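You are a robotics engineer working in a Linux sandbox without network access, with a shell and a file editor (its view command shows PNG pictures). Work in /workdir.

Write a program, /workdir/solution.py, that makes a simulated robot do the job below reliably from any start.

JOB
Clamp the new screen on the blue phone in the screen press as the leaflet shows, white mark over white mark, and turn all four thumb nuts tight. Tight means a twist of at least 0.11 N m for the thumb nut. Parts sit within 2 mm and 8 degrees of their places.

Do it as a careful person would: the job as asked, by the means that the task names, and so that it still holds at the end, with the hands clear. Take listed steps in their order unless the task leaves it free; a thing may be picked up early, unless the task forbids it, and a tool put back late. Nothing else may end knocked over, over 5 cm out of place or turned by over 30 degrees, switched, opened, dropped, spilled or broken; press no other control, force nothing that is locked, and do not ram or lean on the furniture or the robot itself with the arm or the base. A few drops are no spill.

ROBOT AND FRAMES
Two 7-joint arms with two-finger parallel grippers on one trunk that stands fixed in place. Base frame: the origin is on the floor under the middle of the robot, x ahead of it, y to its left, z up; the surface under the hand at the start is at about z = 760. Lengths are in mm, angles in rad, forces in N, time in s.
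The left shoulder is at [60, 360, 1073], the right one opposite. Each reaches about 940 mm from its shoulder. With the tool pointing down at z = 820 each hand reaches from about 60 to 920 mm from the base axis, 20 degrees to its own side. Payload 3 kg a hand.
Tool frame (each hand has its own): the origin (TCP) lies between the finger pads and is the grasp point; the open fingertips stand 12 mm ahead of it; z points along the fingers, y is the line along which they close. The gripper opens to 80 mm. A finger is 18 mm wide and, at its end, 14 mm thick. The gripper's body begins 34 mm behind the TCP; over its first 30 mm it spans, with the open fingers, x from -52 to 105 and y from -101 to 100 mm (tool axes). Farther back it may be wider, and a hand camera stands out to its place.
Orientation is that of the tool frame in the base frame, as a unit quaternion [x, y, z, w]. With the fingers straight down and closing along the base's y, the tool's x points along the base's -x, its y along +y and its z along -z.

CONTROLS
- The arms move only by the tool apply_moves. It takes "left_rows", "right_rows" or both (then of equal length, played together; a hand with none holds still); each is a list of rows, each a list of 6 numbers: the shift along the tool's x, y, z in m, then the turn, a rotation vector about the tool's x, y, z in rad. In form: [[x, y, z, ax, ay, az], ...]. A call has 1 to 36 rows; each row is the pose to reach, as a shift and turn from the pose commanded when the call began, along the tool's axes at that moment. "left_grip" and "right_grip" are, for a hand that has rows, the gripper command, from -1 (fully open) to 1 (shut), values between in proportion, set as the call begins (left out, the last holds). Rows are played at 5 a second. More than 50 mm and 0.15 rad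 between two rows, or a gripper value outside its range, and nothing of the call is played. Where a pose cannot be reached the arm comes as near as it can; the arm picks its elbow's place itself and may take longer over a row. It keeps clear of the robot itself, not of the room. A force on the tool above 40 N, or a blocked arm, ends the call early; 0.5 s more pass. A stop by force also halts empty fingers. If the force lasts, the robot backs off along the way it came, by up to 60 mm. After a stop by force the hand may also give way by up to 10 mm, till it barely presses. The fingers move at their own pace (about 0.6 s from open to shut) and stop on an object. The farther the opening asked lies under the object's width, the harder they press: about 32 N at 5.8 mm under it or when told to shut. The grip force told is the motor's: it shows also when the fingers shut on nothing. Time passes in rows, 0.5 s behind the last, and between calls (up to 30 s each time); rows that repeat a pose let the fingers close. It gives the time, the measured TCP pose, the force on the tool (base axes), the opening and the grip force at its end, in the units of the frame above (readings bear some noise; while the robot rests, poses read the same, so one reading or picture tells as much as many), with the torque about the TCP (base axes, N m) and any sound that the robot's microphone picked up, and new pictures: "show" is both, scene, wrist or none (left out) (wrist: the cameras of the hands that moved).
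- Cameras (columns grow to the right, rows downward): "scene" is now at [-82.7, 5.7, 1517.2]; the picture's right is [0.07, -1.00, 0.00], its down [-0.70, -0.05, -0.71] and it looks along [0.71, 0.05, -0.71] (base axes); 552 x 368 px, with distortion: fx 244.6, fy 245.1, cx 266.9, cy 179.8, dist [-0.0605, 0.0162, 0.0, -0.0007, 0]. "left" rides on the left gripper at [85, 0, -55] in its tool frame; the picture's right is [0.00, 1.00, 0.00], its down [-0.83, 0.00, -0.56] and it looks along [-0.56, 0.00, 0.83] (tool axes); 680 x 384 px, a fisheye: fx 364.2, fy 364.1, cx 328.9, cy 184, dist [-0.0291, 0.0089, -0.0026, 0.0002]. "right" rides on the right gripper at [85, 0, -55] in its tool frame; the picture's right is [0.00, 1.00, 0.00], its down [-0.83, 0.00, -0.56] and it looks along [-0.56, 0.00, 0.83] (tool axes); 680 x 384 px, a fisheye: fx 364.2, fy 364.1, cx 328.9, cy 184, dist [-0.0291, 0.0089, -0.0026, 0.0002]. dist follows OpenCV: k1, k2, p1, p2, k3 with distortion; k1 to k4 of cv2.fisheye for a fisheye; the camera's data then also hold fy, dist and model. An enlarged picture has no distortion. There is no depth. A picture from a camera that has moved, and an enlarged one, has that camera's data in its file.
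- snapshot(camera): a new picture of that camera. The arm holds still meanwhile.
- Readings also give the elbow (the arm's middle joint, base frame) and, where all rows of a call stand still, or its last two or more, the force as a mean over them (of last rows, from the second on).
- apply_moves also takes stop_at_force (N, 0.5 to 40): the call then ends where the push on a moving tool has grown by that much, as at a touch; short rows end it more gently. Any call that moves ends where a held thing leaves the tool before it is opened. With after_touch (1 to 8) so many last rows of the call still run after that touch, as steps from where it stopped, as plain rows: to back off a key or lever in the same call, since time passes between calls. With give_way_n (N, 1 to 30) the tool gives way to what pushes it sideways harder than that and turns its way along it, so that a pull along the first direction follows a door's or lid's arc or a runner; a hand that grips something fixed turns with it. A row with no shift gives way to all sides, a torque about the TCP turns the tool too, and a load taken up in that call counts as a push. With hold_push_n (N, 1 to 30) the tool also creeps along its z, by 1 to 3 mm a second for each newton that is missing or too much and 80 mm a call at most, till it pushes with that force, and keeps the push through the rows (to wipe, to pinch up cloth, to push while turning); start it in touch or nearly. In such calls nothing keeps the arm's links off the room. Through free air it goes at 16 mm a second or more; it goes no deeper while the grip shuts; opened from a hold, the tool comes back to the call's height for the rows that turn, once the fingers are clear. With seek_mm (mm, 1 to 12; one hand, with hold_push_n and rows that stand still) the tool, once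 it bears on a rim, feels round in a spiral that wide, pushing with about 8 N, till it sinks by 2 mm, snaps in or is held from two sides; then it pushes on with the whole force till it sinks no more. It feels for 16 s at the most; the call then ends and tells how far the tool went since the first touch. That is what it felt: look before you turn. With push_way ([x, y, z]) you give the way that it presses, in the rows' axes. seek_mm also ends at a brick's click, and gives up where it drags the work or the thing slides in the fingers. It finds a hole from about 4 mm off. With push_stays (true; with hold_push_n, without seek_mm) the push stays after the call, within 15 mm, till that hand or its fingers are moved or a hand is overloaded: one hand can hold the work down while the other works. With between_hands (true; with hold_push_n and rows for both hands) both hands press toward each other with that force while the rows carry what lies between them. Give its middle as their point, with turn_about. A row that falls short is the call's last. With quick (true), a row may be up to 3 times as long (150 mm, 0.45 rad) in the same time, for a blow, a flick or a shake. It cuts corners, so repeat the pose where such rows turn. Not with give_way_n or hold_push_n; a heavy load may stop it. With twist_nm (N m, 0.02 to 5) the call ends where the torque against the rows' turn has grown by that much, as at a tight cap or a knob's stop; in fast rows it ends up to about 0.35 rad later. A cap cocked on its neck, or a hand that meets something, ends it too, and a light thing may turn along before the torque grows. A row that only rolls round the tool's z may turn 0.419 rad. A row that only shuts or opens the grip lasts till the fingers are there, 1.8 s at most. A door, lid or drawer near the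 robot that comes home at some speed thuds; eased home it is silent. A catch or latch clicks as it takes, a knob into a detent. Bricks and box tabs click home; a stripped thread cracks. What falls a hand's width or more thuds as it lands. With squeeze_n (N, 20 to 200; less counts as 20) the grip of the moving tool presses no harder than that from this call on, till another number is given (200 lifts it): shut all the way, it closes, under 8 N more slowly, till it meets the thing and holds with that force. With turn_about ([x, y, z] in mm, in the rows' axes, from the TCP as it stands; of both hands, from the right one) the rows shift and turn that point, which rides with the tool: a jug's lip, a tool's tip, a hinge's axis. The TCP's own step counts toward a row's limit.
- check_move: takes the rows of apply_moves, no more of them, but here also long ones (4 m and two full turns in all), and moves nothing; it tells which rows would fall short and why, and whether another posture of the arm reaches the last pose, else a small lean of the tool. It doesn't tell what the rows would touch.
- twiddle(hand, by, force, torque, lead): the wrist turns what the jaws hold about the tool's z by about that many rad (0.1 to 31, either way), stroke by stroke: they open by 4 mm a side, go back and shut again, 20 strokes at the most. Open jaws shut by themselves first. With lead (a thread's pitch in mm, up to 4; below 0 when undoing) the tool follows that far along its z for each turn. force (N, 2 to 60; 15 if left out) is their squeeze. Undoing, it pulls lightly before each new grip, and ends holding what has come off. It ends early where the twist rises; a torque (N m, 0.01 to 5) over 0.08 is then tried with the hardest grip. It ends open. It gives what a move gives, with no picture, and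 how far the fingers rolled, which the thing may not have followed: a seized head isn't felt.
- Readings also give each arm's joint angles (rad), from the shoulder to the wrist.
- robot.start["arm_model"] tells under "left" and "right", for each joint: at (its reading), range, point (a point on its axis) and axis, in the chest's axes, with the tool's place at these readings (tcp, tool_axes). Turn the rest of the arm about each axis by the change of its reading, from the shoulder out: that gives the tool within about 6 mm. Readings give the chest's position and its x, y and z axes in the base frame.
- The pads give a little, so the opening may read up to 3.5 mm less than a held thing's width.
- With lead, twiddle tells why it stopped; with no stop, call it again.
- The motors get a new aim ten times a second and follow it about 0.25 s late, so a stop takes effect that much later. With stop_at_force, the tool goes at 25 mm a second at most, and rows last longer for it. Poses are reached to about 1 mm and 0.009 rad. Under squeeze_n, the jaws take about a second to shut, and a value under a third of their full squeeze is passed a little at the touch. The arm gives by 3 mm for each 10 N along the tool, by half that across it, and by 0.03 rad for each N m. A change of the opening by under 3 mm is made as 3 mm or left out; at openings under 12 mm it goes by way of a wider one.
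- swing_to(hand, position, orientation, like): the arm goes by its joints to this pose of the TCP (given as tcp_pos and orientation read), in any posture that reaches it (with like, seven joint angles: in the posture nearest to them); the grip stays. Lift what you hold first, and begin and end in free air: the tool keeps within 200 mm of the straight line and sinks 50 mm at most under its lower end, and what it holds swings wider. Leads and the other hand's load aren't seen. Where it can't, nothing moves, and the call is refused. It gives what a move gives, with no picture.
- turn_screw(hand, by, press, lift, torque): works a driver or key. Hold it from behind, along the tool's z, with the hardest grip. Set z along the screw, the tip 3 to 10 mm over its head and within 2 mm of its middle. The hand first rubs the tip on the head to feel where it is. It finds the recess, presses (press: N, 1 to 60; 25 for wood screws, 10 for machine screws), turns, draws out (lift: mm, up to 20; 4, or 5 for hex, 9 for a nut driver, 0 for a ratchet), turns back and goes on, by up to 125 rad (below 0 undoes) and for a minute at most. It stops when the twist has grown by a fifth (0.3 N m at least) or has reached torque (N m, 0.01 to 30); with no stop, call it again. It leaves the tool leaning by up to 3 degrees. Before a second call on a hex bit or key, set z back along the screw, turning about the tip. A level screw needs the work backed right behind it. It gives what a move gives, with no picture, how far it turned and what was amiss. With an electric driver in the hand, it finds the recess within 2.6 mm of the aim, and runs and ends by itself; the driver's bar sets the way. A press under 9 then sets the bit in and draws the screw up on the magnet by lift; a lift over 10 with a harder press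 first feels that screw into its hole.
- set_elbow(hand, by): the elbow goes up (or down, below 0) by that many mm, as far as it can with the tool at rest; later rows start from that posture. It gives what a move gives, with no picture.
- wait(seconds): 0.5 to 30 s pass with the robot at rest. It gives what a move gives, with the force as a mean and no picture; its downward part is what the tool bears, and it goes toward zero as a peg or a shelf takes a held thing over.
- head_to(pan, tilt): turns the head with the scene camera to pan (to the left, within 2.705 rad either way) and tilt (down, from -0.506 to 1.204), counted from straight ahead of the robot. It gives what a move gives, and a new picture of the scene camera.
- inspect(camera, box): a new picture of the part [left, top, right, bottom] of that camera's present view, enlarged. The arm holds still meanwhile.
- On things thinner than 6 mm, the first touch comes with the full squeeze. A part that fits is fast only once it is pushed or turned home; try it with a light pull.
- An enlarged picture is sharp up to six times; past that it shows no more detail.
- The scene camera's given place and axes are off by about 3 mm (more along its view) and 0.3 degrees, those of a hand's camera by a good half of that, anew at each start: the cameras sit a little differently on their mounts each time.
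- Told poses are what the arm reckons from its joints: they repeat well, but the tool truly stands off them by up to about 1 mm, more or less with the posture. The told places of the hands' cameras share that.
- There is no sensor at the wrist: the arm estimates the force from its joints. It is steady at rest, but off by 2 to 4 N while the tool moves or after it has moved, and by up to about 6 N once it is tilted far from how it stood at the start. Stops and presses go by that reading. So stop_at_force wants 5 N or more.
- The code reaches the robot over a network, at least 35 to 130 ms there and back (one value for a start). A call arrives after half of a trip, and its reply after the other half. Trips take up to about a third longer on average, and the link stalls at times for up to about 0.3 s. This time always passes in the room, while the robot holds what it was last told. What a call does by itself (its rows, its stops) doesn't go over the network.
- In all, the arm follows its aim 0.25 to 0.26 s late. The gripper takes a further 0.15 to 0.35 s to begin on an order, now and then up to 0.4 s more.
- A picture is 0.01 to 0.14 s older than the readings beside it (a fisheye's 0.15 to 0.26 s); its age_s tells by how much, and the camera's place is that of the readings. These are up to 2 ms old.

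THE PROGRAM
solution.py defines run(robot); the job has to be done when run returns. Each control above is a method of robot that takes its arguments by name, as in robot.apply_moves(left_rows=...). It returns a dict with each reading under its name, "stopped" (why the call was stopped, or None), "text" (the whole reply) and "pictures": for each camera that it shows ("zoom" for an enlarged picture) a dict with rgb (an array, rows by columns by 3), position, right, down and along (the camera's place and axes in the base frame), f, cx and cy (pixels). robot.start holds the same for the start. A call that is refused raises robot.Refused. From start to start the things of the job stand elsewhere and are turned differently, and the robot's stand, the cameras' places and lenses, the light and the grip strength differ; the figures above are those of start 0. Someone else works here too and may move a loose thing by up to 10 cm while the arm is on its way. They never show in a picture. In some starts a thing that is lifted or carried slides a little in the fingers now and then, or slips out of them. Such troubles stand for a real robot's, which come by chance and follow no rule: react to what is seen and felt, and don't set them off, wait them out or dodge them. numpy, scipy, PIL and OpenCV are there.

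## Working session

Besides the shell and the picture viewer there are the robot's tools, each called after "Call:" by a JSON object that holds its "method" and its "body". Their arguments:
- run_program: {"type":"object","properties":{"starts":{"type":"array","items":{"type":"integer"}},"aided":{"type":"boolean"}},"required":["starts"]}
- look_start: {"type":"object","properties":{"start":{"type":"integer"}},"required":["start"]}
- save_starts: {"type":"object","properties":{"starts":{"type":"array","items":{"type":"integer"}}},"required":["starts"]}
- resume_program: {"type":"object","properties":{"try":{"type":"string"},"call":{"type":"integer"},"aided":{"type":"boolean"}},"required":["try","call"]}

Start 0 reads:
clock: 0.0
left_tcp_pos: [561.3, 181.6, 1086.2]
left_orientation: [0.0, 1.0, 0.0, 0.0]
left_wrist_force: [0.0, 0.0, 0.0]
left_moment: [0.0, 0.0, 0.0]
left_gripper_width: 80.0
left_grasp_force: 0.0
left_joint angles: [0.25, -0.058, 0.091, 2.096, 0.005, 1.103, 0.337]
left_elbow: [120.1, 337.0, 1393.0]
right_tcp_pos: [546.5, -218.7, 1085.8]
right_orientation: [0.0, 1.0, 0.0, 0.0]
right_wrist_force: [0.0, 0.0, 0.0]
right_moment: [0.0, 0.0, 0.0]
right_gripper_width: 80.0
right_grasp_force: 0.0
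right_joint angles: [0.175, -0.134, 0.105, 2.185, 0.016, 1.089, 0.271]
right_elbow: [96.9, -345.1, 1397.0]
chest position: [-0.0, 0.1, 1073.0]
chest axes: [[1.0, 0.0, 0.0], [0.0, 1.0, 0.0], [0.0, 0.0, 1.0]]
head pan, tilt: [0.07, 0.782]
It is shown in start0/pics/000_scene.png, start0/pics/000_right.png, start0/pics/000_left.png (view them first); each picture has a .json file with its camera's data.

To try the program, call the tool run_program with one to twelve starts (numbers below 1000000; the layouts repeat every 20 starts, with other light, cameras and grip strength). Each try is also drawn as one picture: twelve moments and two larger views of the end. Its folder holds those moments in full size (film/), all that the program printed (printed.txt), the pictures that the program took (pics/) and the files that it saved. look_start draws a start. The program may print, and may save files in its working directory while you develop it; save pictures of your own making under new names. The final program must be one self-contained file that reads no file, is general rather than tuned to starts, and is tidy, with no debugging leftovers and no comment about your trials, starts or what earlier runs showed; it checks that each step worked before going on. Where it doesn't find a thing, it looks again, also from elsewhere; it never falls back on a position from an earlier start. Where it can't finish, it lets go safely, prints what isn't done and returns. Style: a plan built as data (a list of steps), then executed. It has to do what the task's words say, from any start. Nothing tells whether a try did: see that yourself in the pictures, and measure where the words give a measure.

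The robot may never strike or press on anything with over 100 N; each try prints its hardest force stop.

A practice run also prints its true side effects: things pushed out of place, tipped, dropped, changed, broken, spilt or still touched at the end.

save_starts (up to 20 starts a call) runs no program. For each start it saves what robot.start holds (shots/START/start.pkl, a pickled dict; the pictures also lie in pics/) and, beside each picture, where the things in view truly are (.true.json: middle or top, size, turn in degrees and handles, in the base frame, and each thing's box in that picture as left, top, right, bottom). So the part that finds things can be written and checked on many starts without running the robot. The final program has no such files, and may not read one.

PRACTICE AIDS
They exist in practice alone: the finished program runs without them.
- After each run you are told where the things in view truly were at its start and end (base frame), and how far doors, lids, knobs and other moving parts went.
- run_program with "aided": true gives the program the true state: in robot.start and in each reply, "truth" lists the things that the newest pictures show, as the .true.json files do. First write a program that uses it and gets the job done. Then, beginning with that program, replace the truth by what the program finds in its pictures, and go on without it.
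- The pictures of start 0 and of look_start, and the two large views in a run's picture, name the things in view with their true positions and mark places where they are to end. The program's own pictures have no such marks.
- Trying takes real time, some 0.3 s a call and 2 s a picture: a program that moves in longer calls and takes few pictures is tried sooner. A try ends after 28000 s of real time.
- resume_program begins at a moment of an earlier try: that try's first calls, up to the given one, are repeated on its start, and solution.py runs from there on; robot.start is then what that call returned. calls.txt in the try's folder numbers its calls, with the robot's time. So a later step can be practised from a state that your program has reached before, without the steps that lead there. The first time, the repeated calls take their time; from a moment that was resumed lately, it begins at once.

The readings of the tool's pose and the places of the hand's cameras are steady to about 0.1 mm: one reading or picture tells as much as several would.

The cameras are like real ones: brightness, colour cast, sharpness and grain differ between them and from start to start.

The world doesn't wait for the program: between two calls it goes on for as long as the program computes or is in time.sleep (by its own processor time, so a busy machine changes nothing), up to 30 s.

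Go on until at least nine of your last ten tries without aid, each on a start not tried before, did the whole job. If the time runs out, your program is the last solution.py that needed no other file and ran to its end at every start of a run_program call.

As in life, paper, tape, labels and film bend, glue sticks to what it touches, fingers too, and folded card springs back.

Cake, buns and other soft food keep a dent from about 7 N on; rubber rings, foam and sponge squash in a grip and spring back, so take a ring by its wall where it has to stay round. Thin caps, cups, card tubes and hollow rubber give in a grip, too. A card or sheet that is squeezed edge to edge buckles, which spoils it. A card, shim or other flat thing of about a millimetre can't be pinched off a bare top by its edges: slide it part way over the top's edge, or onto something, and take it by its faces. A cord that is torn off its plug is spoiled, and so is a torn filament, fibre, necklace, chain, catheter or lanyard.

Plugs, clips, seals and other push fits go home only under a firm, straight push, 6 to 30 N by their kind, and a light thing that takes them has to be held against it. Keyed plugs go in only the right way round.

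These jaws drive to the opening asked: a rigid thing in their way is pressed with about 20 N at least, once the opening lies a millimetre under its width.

```bash
cd /workdir; ls -laR . | head -50; cat start0/pics/*.json
```

```text
.:
total 16
drwxr-xr-x  4 agent agent 4096 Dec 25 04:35 .
drwxr-xr-x 22 root  root  4096 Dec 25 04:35 ..
drwxr-xr-x  2 agent agent 4096 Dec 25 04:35 pics
drwxr-xr-x  3 agent agent 4096 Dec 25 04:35 start0

./pics:
total 8
drwxr-xr-x 2 agent agent 4096 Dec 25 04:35 .
drwxr-xr-x 4 agent agent 4096 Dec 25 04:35 ..

./start0:
total 12
drwxr-xr-x 3 agent agent 4096 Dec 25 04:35 .
drwxr-xr-x 4 agent agent 4096 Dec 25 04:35 ..
drwxr-xr-x 2 agent agent 4096 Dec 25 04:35 pics

./start0/pics:
total 988
drwxr-xr-x 2 agent agent   4096 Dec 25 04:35 .
drwxr-xr-x 3 agent agent   4096 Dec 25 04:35 ..
-rw-r--r-- 1 agent agent    271 Jan  1  1970 000_left.json
-rw-r--r-- 1 agent agent 327122 Jan  1  1970 000_left.png
-rw-r--r-- 1 agent agent    273 Jan  1  1970 000_right.json
-rw-r--r-- 1 agent agent 386424 Jan  1  1970 000_right.png
-rw-r--r-- 1 agent agent    268 Jan  1  1970 000_scene.json
-rw-r--r-- 1 agent agent 271817 Jan  1  1970 000_scene.png
{"position": [476.6, 181.1, 1141.2], "right": [0.0013, 1.0, 0.0002], "down": [0.8274, -0.0011, 0.5615], "along": [0.5615, -0.0005, -0.8274], "f": 364.2, "cx": 328.9, "cy": 184.0, "fy": 364.1, "dist": [-0.0291, 0.0089, -0.0026, 0.0002], "model": "fisheye", "age_s": 0.185}{"position": [461.5, -219.0, 1139.8], "right": [0.0005, 1.0, -0.0004], "down": [0.8271, -0.0002, 0.5621], "along": [0.5621, -0.0006, -0.8271], "f": 364.2, "cx": 328.9, "cy": 184.0, "fy": 364.1, "dist": [-0.0291, 0.0089, -0.0026, 0.0002], "model": "fisheye", "age_s": 0.231}{"position": [-82.7, 5.7, 1517.2], "right": [0.0692, -0.9976, 0.0], "down":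 [-0.7035, -0.0488, -0.709], "along": [0.7073, 0.049, -0.7052], "f": 244.6, "cx": 266.9, "cy": 179.8, "fy": 245.1, "dist": [-0.0605, 0.0162, 0.0, -0.0007, 0], "model": "radial", "age_s": 0.017}
```

View /workdir/start0/pics/000_scene.png

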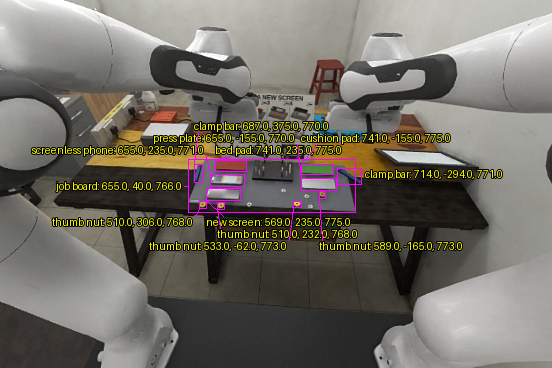

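View /workdir/start0/pics/000_right.png

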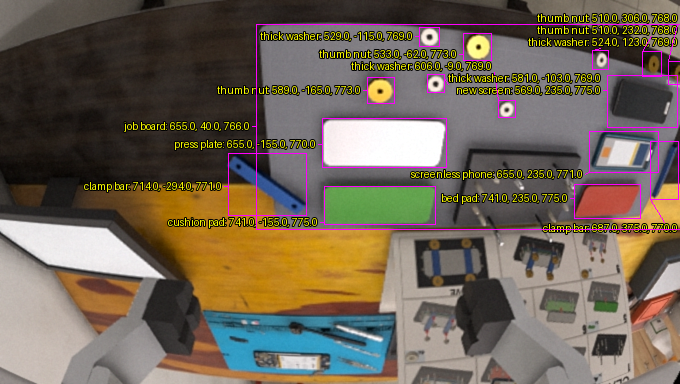

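View /workdir/start0/pics/000_left.png

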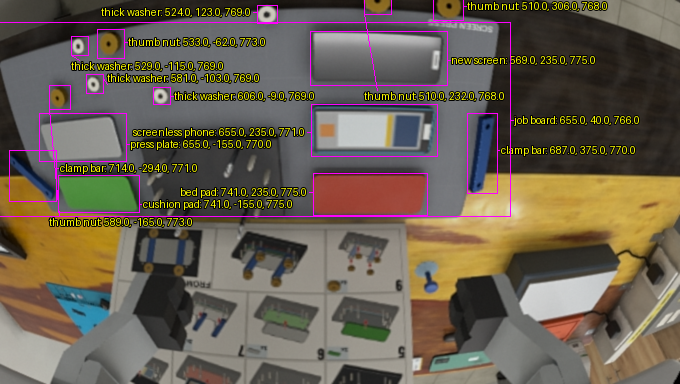

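Call:
{"method": "save_starts", "body": {"starts": [0,1,2,3,4,5,6,7,8,9,10,11,12,13,14,15,16,17,18,19]}}

```text
shots/0: start.pkl, pics/000_scene.true.json, pics/000_right.true.json, pics/000_left.true.json
shots/1: start.pkl, pics/000_scene.true.json, pics/000_right.true.json, pics/000_left.true.json
shots/2: start.pkl, pics/000_scene.true.json, pics/000_right.true.json, pics/000_left.true.json
shots/3: start.pkl, pics/000_scene.true.json, pics/000_right.true.json, pics/000_left.true.json
shots/4: start.pkl, pics/000_scene.true.json, pics/000_right.true.json, pics/000_left.true.json
shots/5: start.pkl, pics/000_scene.true.json, pics/000_right.true.json, pics/000_left.true.json
shots/6: start.pkl, pics/000_scene.true.json, pics/000_right.true.json, pics/000_left.true.json
shots/7: start.pkl, pics/000_scene.true.json, pics/000_right.true.json, pics/000_left.true.json
shots/8: start.pkl, pics/000_scene.true.json, pics/000_right.true.json, pics/000_left.true.json
shots/9: start.pkl, pics/000_scene.true.json, pics/000_right.true.json, pics/000_left.true.json
shots/10: start.pkl, pics/000_scene.true.json, pics/000_right.true.json, pics/000_left.true.json
shots/11: start.pkl, pics/000_scene.true.json, pics/000_right.true.json, pics/000_left.true.json
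shots/12: start.pkl, pics/000_scene.true.json, pics/000_right.true.json, pics/000_left.true.json
shots/13: start.pkl, pics/000_scene.true.json, pics/000_right.true.json, pics/000_left.true.json
shots/14: start.pkl, pics/000_scene.true.json, pics/000_right.true.json, pics/000_left.true.json
shots/15: start.pkl, pics/000_scene.true.json, pics/000_right.true.json, pics/000_left.true.json
shots/16: start.pkl, pics/000_scene.true.json, pics/000_right.true.json, pics/000_left.true.json
shots/17: start.pkl, pics/000_scene.true.json, pics/000_right.true.json, pics/000_left.true.json
shots/18: start.pkl, pics/000_scene.true.json, pics/000_right.true.json, pics/000_left.true.json
shots/19: start.pkl, pics/000_scene.true.json, pics/000_right.true.json, pics/000_left.true.json
```

Call:
{"method": "look_start", "body": {"start": 1}}

```text
clock: 0.0
left_tcp_pos: [564.4, 308.9, 1051.4]
left_orientation: [0.0, 1.0, 0.001, 0.0]
left_wrist_force: [0.0, 0.0, 0.0]
left_moment: [0.0, 0.0, 0.0]
left_gripper_width: 80.0
left_grasp_force: 0.1
left_joint angles: [0.044, -0.099, 0.058, 2.238, 0.005, 1.002, 0.096]
left_elbow: [109.8, 353.0, 1396.1]
right_tcp_pos: [559.9, -179.7, 1078.4]
right_orientation: [0.0, 1.0, 0.0, 0.0]
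right_wrist_force: [0.0, 0.0, 0.0]
right_moment: [0.0, 0.0, 0.0]
right_gripper_width: 80.0
right_grasp_force: 0.1
right_joint angles: [0.264, -0.052, 0.08, 2.112, 0.005, 1.082, 0.342]
right_elbow: [121.9, -335.9, 1393.1]
chest position: [0.0, -0.0, 1073.0]
chest axes: [[1.0, 0.0004, 0.0], [-0.0004, 1.0, 0.0], [0.0, 0.0, 1.0]]
head pan, tilt: [0.183, 0.883]
pictures: runs/002_start1/pics/000_scene.png, runs/002_start1/pics/000_right.png, runs/002_start1/pics/000_left.png
```

```bash
cd /workdir; cat shots/0/pics/000_scene.true.json; echo; cat shots/0/pics/000_right.true.json; echo; python3 -c "
import pickle
d=pickle.load(open('shots/0/start.pkl','rb'))
for k,v in d.items():
    if k=='pictures':
        for c,p in v.items(): print(c,{a:(b if a!='rgb' else b.shape) for a,b in p.items()})
    else: print(k,':',v)
"; nproc; free -g; python3 -V; pip list 2>/dev/null
```

```text
{"time_s": 0.0, "things": [{"name": "bed pad", "centre": [741.0, 235.0, 775.0], "size": [140.0, 59.0, 5.0], "yaw": -90.0, "tilt": 0, "foot_top_z": [773.0, 778.0], "box": [215, 160, 246, 171]}, {"name": "screenless phone", "centre": [655.0, 235.0, 771.0], "size": [140.0, 59.0, 9.0], "yaw": -90.0, "tilt": 0, "foot_top_z": [766.0, 775.0], "box": [210, 174, 244, 186]}, {"name": "new screen", "centre": [569.0, 235.0, 775.0], "size": [136.0, 55.0, 4.0], "yaw": -90.0, "tilt": 0, "foot_top_z": [773.0, 776.0], "box": [206, 188, 240, 200]}, {"name": "cushion pad", "centre": [741.0, -155.0, 775.0], "size": [140.0, 59.0, 5.0], "yaw": -90.0, "tilt": 0, "foot_top_z": [773.0, 778.0], "box": [301, 164, 333, 174]}, {"name": "press plate", "centre": [655.0, -155.0, 770.0], "size": [140.0, 59.0, 8.0], "yaw": -90.0, "tilt": 0, "foot_top_z": [766.0, 774.0], "box": [301, 178, 336, 190]}, {"name": "clamp bar", "centre": [687.0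, 375.0, 770.0], "size": [18.0, 108.0, 10.0], "yaw": -84.0, "tilt": 20, "foot_top_z": [760.0, 779.0], "box": [194, 164, 202, 182]}, {"name": "clamp bar", "centre": [714.0, -294.0, 771.0], "size": [18.0, 108.0, 10.0], "yaw": -39.0, "tilt": 7, "foot_top_z": [760.0, 781.0], "box": [337, 168, 361, 184]}, {"name": "thick washer", "centre": [529.0, -115.0, 769.0], "size": [18.0, 18.0, 6.0], "yaw": -17.0, "tilt": 0, "foot_top_z": [766.0, 772.0]}, {"name": "thick washer", "centre": [606.0, -9.0, 769.0], "size": [18.0, 18.0, 6.0], "yaw": 14.0, "tilt": 0, "foot_top_z": [766.0, 772.0]}, {"name": "thick washer", "centre": [581.0, -103.0, 769.0], "size": [18.0, 18.0, 6.0], "yaw": 162.0, "tilt": 0, "foot_top_z": [766.0, 772.0]}, {"name": "thick washer", "centre": [524.0, 123.0, 769.0], "size": [18.0, 18.0, 6.0], "yaw": -81.0, "tilt": 0, "foot_top_z": [766.0, 772.0]}, {"name": "thumb nut", "centre": [510.0, 232.0, 768.0], "size": [26.0, 26.0, 14.0], "yaw": 8.0, "tilt": 7, "foot_top_z": [759.0, 777.0], "box": [217, 202, 224, 209]}, {"name": "thumb nut", "centre": [510.0, 306.0, 768.0], "size": [26.0, 26.0, 14.0], "yaw": -180.0, "tilt": 7, "foot_top_z": [759.0, 776.0], "box": [199, 201, 206, 208]}, {"name": "thumb nut", "centre": [589.0, -165.0, 773.0], "size": [26.0, 26.0, 14.0], "yaw": 59.0, "tilt": 0, "foot_top_z": [766.0, 780.0], "box": [319, 191, 325, 198]}, {"name": "thumb nut", "centre": [533.0, -62.0, 773.0], "size": [26.0, 26.0, 14.0], "yaw": 36.0, "tilt": 0, "foot_top_z": [766.0, 780.0], "box": [293, 201, 301, 207]}, {"name": "job board", "centre": [655.0, 40.0, 766.0], "size": [660.0, 270.0, 13.0], "yaw": -90.0, "tilt": 0, "foot_top_z": [760.0, 773.0], "box": [188, 159, 355, 212]}]}
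{"time_s": 0.0, "things": [{"name": "bed pad", "centre": [741.0, 235.0, 775.0], "size": [140.0, 59.0, 5.0], "yaw": -90.0, "tilt": 0, "foot_top_z": [773.0, 778.0], "box": [574, 184, 640, 218]}, {"name": "screenless phone", "centre": [655.0, 235.0, 771.0], "size": [140.0, 59.0, 9.0], "yaw": -90.0, "tilt": 0, "foot_top_z": [766.0, 775.0], "box": [589, 131, 658, 172]}, {"name": "new screen", "centre": [569.0, 235.0, 775.0], "size": [136.0, 55.0, 4.0], "yaw": -90.0, "tilt": 0, "foot_top_z": [773.0, 776.0], "box": [607, 75, 677, 127]}, {"name": "cushion pad", "centre": [741.0, -155.0, 775.0], "size": [140.0, 59.0, 5.0], "yaw": -90.0, "tilt": 0, "foot_top_z": [773.0, 778.0], "box": [324, 186, 435, 224]}, {"name": "press plate", "centre": [655.0, -155.0, 770.0], "size": [140.0, 59.0, 8.0], "yaw": -90.0, "tilt": 0, "foot_top_z": [766.0, 774.0], "box": [322, 118, 446, 167]}, {"name": "clamp bar", "centre": [687.0, 375.0, 770.0], "size": [18.0, 108.0, 10.0], "yaw": -84.0, "tilt": 20, "foot_top_z": [760.0, 779.0], "box": [650, 141, 678, 199]}, {"name": "clamp bar", "centre": [714.0, -294.0, 771.0], "size": [18.0, 108.0, 10.0], "yaw": -39.0, "tilt": 7, "foot_top_z": [760.0, 781.0], "box": [228, 153, 306, 215]}, {"name": "thick washer", "centre": [529.0, -115.0, 769.0], "size": [18.0, 18.0, 6.0], "yaw": -17.0, "tilt": 0, "foot_top_z": [766.0, 772.0], "box": [419, 27, 439, 46]}, {"name": "thick washer", "centre": [606.0, -9.0, 769.0], "size": [18.0, 18.0, 6.0], "yaw": 14.0, "tilt": 0, "foot_top_z": [766.0, 772.0], "box": [498, 100, 515, 117]}, {"name": "thick washer", "centre": [581.0, -103.0, 769.0], "size": [18.0, 18.0, 6.0], "yaw": 162.0, "tilt": 0, "foot_top_z": [766.0, 772.0], "box": [427, 74, 444, 92]}, {"name": "thick washer", "centre": [524.0, 123.0, 769.0], "size": [18.0, 18.0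, 6.0], "yaw": -81.0, "tilt": 0, "foot_top_z": [766.0, 772.0], "box": [592, 50, 608, 69]}, {"name": "thumb nut", "centre": [510.0, 232.0, 768.0], "size": [26.0, 26.0, 14.0], "yaw": 8.0, "tilt": 7, "foot_top_z": [759.0, 777.0], "box": [642, 51, 661, 76]}, {"name": "thumb nut", "centre": [510.0, 306.0, 768.0], "size": [26.0, 26.0, 14.0], "yaw": -180.0, "tilt": 7, "foot_top_z": [759.0, 776.0], "box": [668, 61, 686, 84]}, {"name": "thumb nut", "centre": [589.0, -165.0, 773.0], "size": [26.0, 26.0, 14.0], "yaw": 59.0, "tilt": 0, "foot_top_z": [766.0, 780.0], "box": [367, 77, 394, 103]}, {"name": "thumb nut", "centre": [533.0, -62.0, 773.0], "size": [26.0, 26.0, 14.0], "yaw": 36.0, "tilt": 0, "foot_top_z": [766.0, 780.0], "box": [463, 33, 491, 60]}, {"name": "job board", "centre": [655.0, 40.0, 766.0], "size": [660.0, 270.0, 13.0], "yaw": -90.0, "tilt": 0, "foot_top_z": [760.0, 773.0], "box": [256, 24, 698, 229]}]}
stopped : None
text : clock: 0.0
left_tcp_pos: [561.3, 181.6, 1086.2]
left_orientation: [0.0, 1.0, 0.0, 0.0]
left_wrist_force: [0.0, 0.0, 0.0]
left_moment: [0.0, 0.0, 0.0]
left_gripper_width: 80.0
left_grasp_force: 0.0
left_joint angles: [0.25, -0.058, 0.091, 2.096, 0.005, 1.103, 0.337]
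left_elbow: [120.1, 337.0, 1393.0]
right_tcp_pos: [546.5, -218.7, 1085.8]
right_orientation: [0.0, 1.0, 0.0, 0.0]
right_wrist_force: [0.0, 0.0, 0.0]
right_moment: [0.0, 0.0, 0.0]
right_gripper_width: 80.0
right_grasp_force: 0.0
right_joint angles: [0.175, -0.134, 0.105, 2.185, 0.016, 1.089, 0.271]
right_elbow: [96.9, -345.1, 1397.0]
chest position: [-0.0, 0.1, 1073.0]
chest axes: [[1.0, 0.0, 0.0], [0.0, 1.0, 0.0], [0.0, 0.0, 1.0]]
head pan, tilt: [0.07, 0.782]
clock : 0.0
left_tcp_pos : [561.3, 181.6, 1086.2]
left_orientation : [0.0, 1.0, 0.0, 0.0]
left_wrist_force : [0.0, 0.0, 0.0]
left_moment : [0.0, 0.0, 0.0]
left_gripper_width : 80.0
left_grasp_force : 0.0
left_joint angles : [0.25, -0.058, 0.091, 2.096, 0.005, 1.103, 0.337]
left_elbow : [120.1, 337.0, 1393.0]
right_tcp_pos : [546.5, -218.7, 1085.8]
right_orientation : [0.0, 1.0, 0.0, 0.0]
right_wrist_force : [0.0, 0.0, 0.0]
right_moment : [0.0, 0.0, 0.0]
right_gripper_width : 80.0
right_grasp_force : 0.0
right_joint angles : [0.175, -0.134, 0.105, 2.185, 0.016, 1.089, 0.271]
right_elbow : [96.9, -345.1, 1397.0]
chest position : [-0.0, 0.1, 1073.0]
chest axes : [[1.0, 0.0, 0.0], [0.0, 1.0, 0.0], [0.0, 0.0, 1.0]]
head pan, tilt : [0.07, 0.782]
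scene {'position': array([ -82.7,    5.7, 1517.2]), 'right': array([ 0.0692, -0.9976,  0.    ]), 'down': array([-0.7035, -0.0488, -0.709 ]), 'along': array([ 0.7073,  0.049 , -0.7052]), 'f': 244.6, 'cx': 266.9, 'cy': 179.8, 'fy': 245.1, 'dist': array([-0.0605,  0.0162,  0.    , -0.0007,  0.    ]), 'model': 'radial', 'age_s': 0.017, 'rgb': (368, 552, 3)}
right {'position': array([ 461.5, -219. , 1139.8]), 'right': array([ 5.e-04,  1.e+00, -4.e-04]), 'down': array([ 8.271e-01, -2.000e-04,  5.621e-01]), 'along': array([ 5.621e-01, -6.000e-04, -8.271e-01]), 'f': 364.2, 'cx': 328.9, 'cy': 184.0, 'fy': 364.1, 'dist': array([-0.0291,  0.0089, -0.0026,  0.0002]), 'model': 'fisheye', 'age_s': 0.231, 'rgb': (384, 680, 3)}
left {'position': array([ 476.6,  181.1, 1141.2]), 'right': array([1.3e-03, 1.0e+00, 2.0e-04]), 'down': array([ 0.8274, -0.0011,  0.5615]), 'along': array([ 5.615e-01, -5.000e-04, -8.274e-01]), 'f': 364.2, 'cx': 328.9, 'cy': 184.0, 'fy': 364.1, 'dist': array([-0.0291,  0.0089, -0.0026,  0.0002]), 'model': 'fisheye', 'age_s': 0.185, 'rgb': (384, 680, 3)}
arm_model : {'left': {'at': [0.25011, -0.05707, 0.09023, 2.09631, 0.00576, 1.10235, 0.33737], 'range': [[-2.86234, 2.86234], [-1.72788, 1.72788], [-2.86234, 2.86234], [0.10472, 3.03687], [-2.86234, 2.86234], [-0.57596, 3.12414], [-3.64774, 2.07694]], 'point': [[60.0, 360.0, 0.0], [60.0, 360.0, 0.0], [42.5, 364.5, 315.5], [120.2, 336.9, 320.2], [478.4, 210.6, 220.4], [478.4, 210.6, 220.4], [561.4, 181.5, 113.3]], 'axis': [[0.0, 0.0, -1.0], [0.2475, 0.9689, 0.0], [0.0553, -0.0141, -0.9984], [0.3338, 0.9426, 0.0051], [-0.8418, 0.2956, 0.4516], [0.3313, 0.9435, 0.0], [0.0002, -0.0001, 1.0]], 'slides': [False, False, False, False, False, False, False], 'tcp': [561.4, 181.5, 13.3], 'tool_axes': [[-1.0, 0.0004, 0.0002],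 [0.0004, 1.0, 0.0001], [-0.0002, 0.0001, -1.0]]}, 'right': {'at': [0.17366, -0.13369, 0.10507, 2.18445, 0.01553, 1.08996, 0.27035], 'range': [[-2.86234, 2.86234], [-1.72788, 1.72788], [-2.86234, 2.86234], [0.10472, 3.03687], [-2.86234, 2.86234], [-0.57596, 3.12414], [-3.64774, 2.07694]], 'point': [[60.0, -360.0, 0.0], [60.0, -360.0, 0.0], [18.5, -367.3, 313.2], [97.1, -344.7, 324.1], [461.6, -242.3, 219.8], [461.6, -242.3, 219.8], [546.4, -218.7, 112.8]], 'axis': [[0.0, 0.0, 1.0], [-0.1728, 0.985, 0.0], [-0.1314, -0.023, 0.9911], [-0.2742, 0.9616, -0.014], [0.8545, 0.237, -0.4622], [-0.2673, 0.9636, -0.0002], [0.0004, -0.0001, -1.0]], 'slides': [False, False, False, False, False, False, False], 'tcp': [546.5, -218.8, 12.8], 'tool_axes': [[-1.0, -0.0003, -0.0004], [-0.0003, 1.0, -0.0001], [0.0004, -0.0001, -1.0]]}}
2
               total        used        free      shared  buff/cache   available
Mem:               3           0           3           0           0           3
Swap:              0           0           0
Python 3.13.15
```

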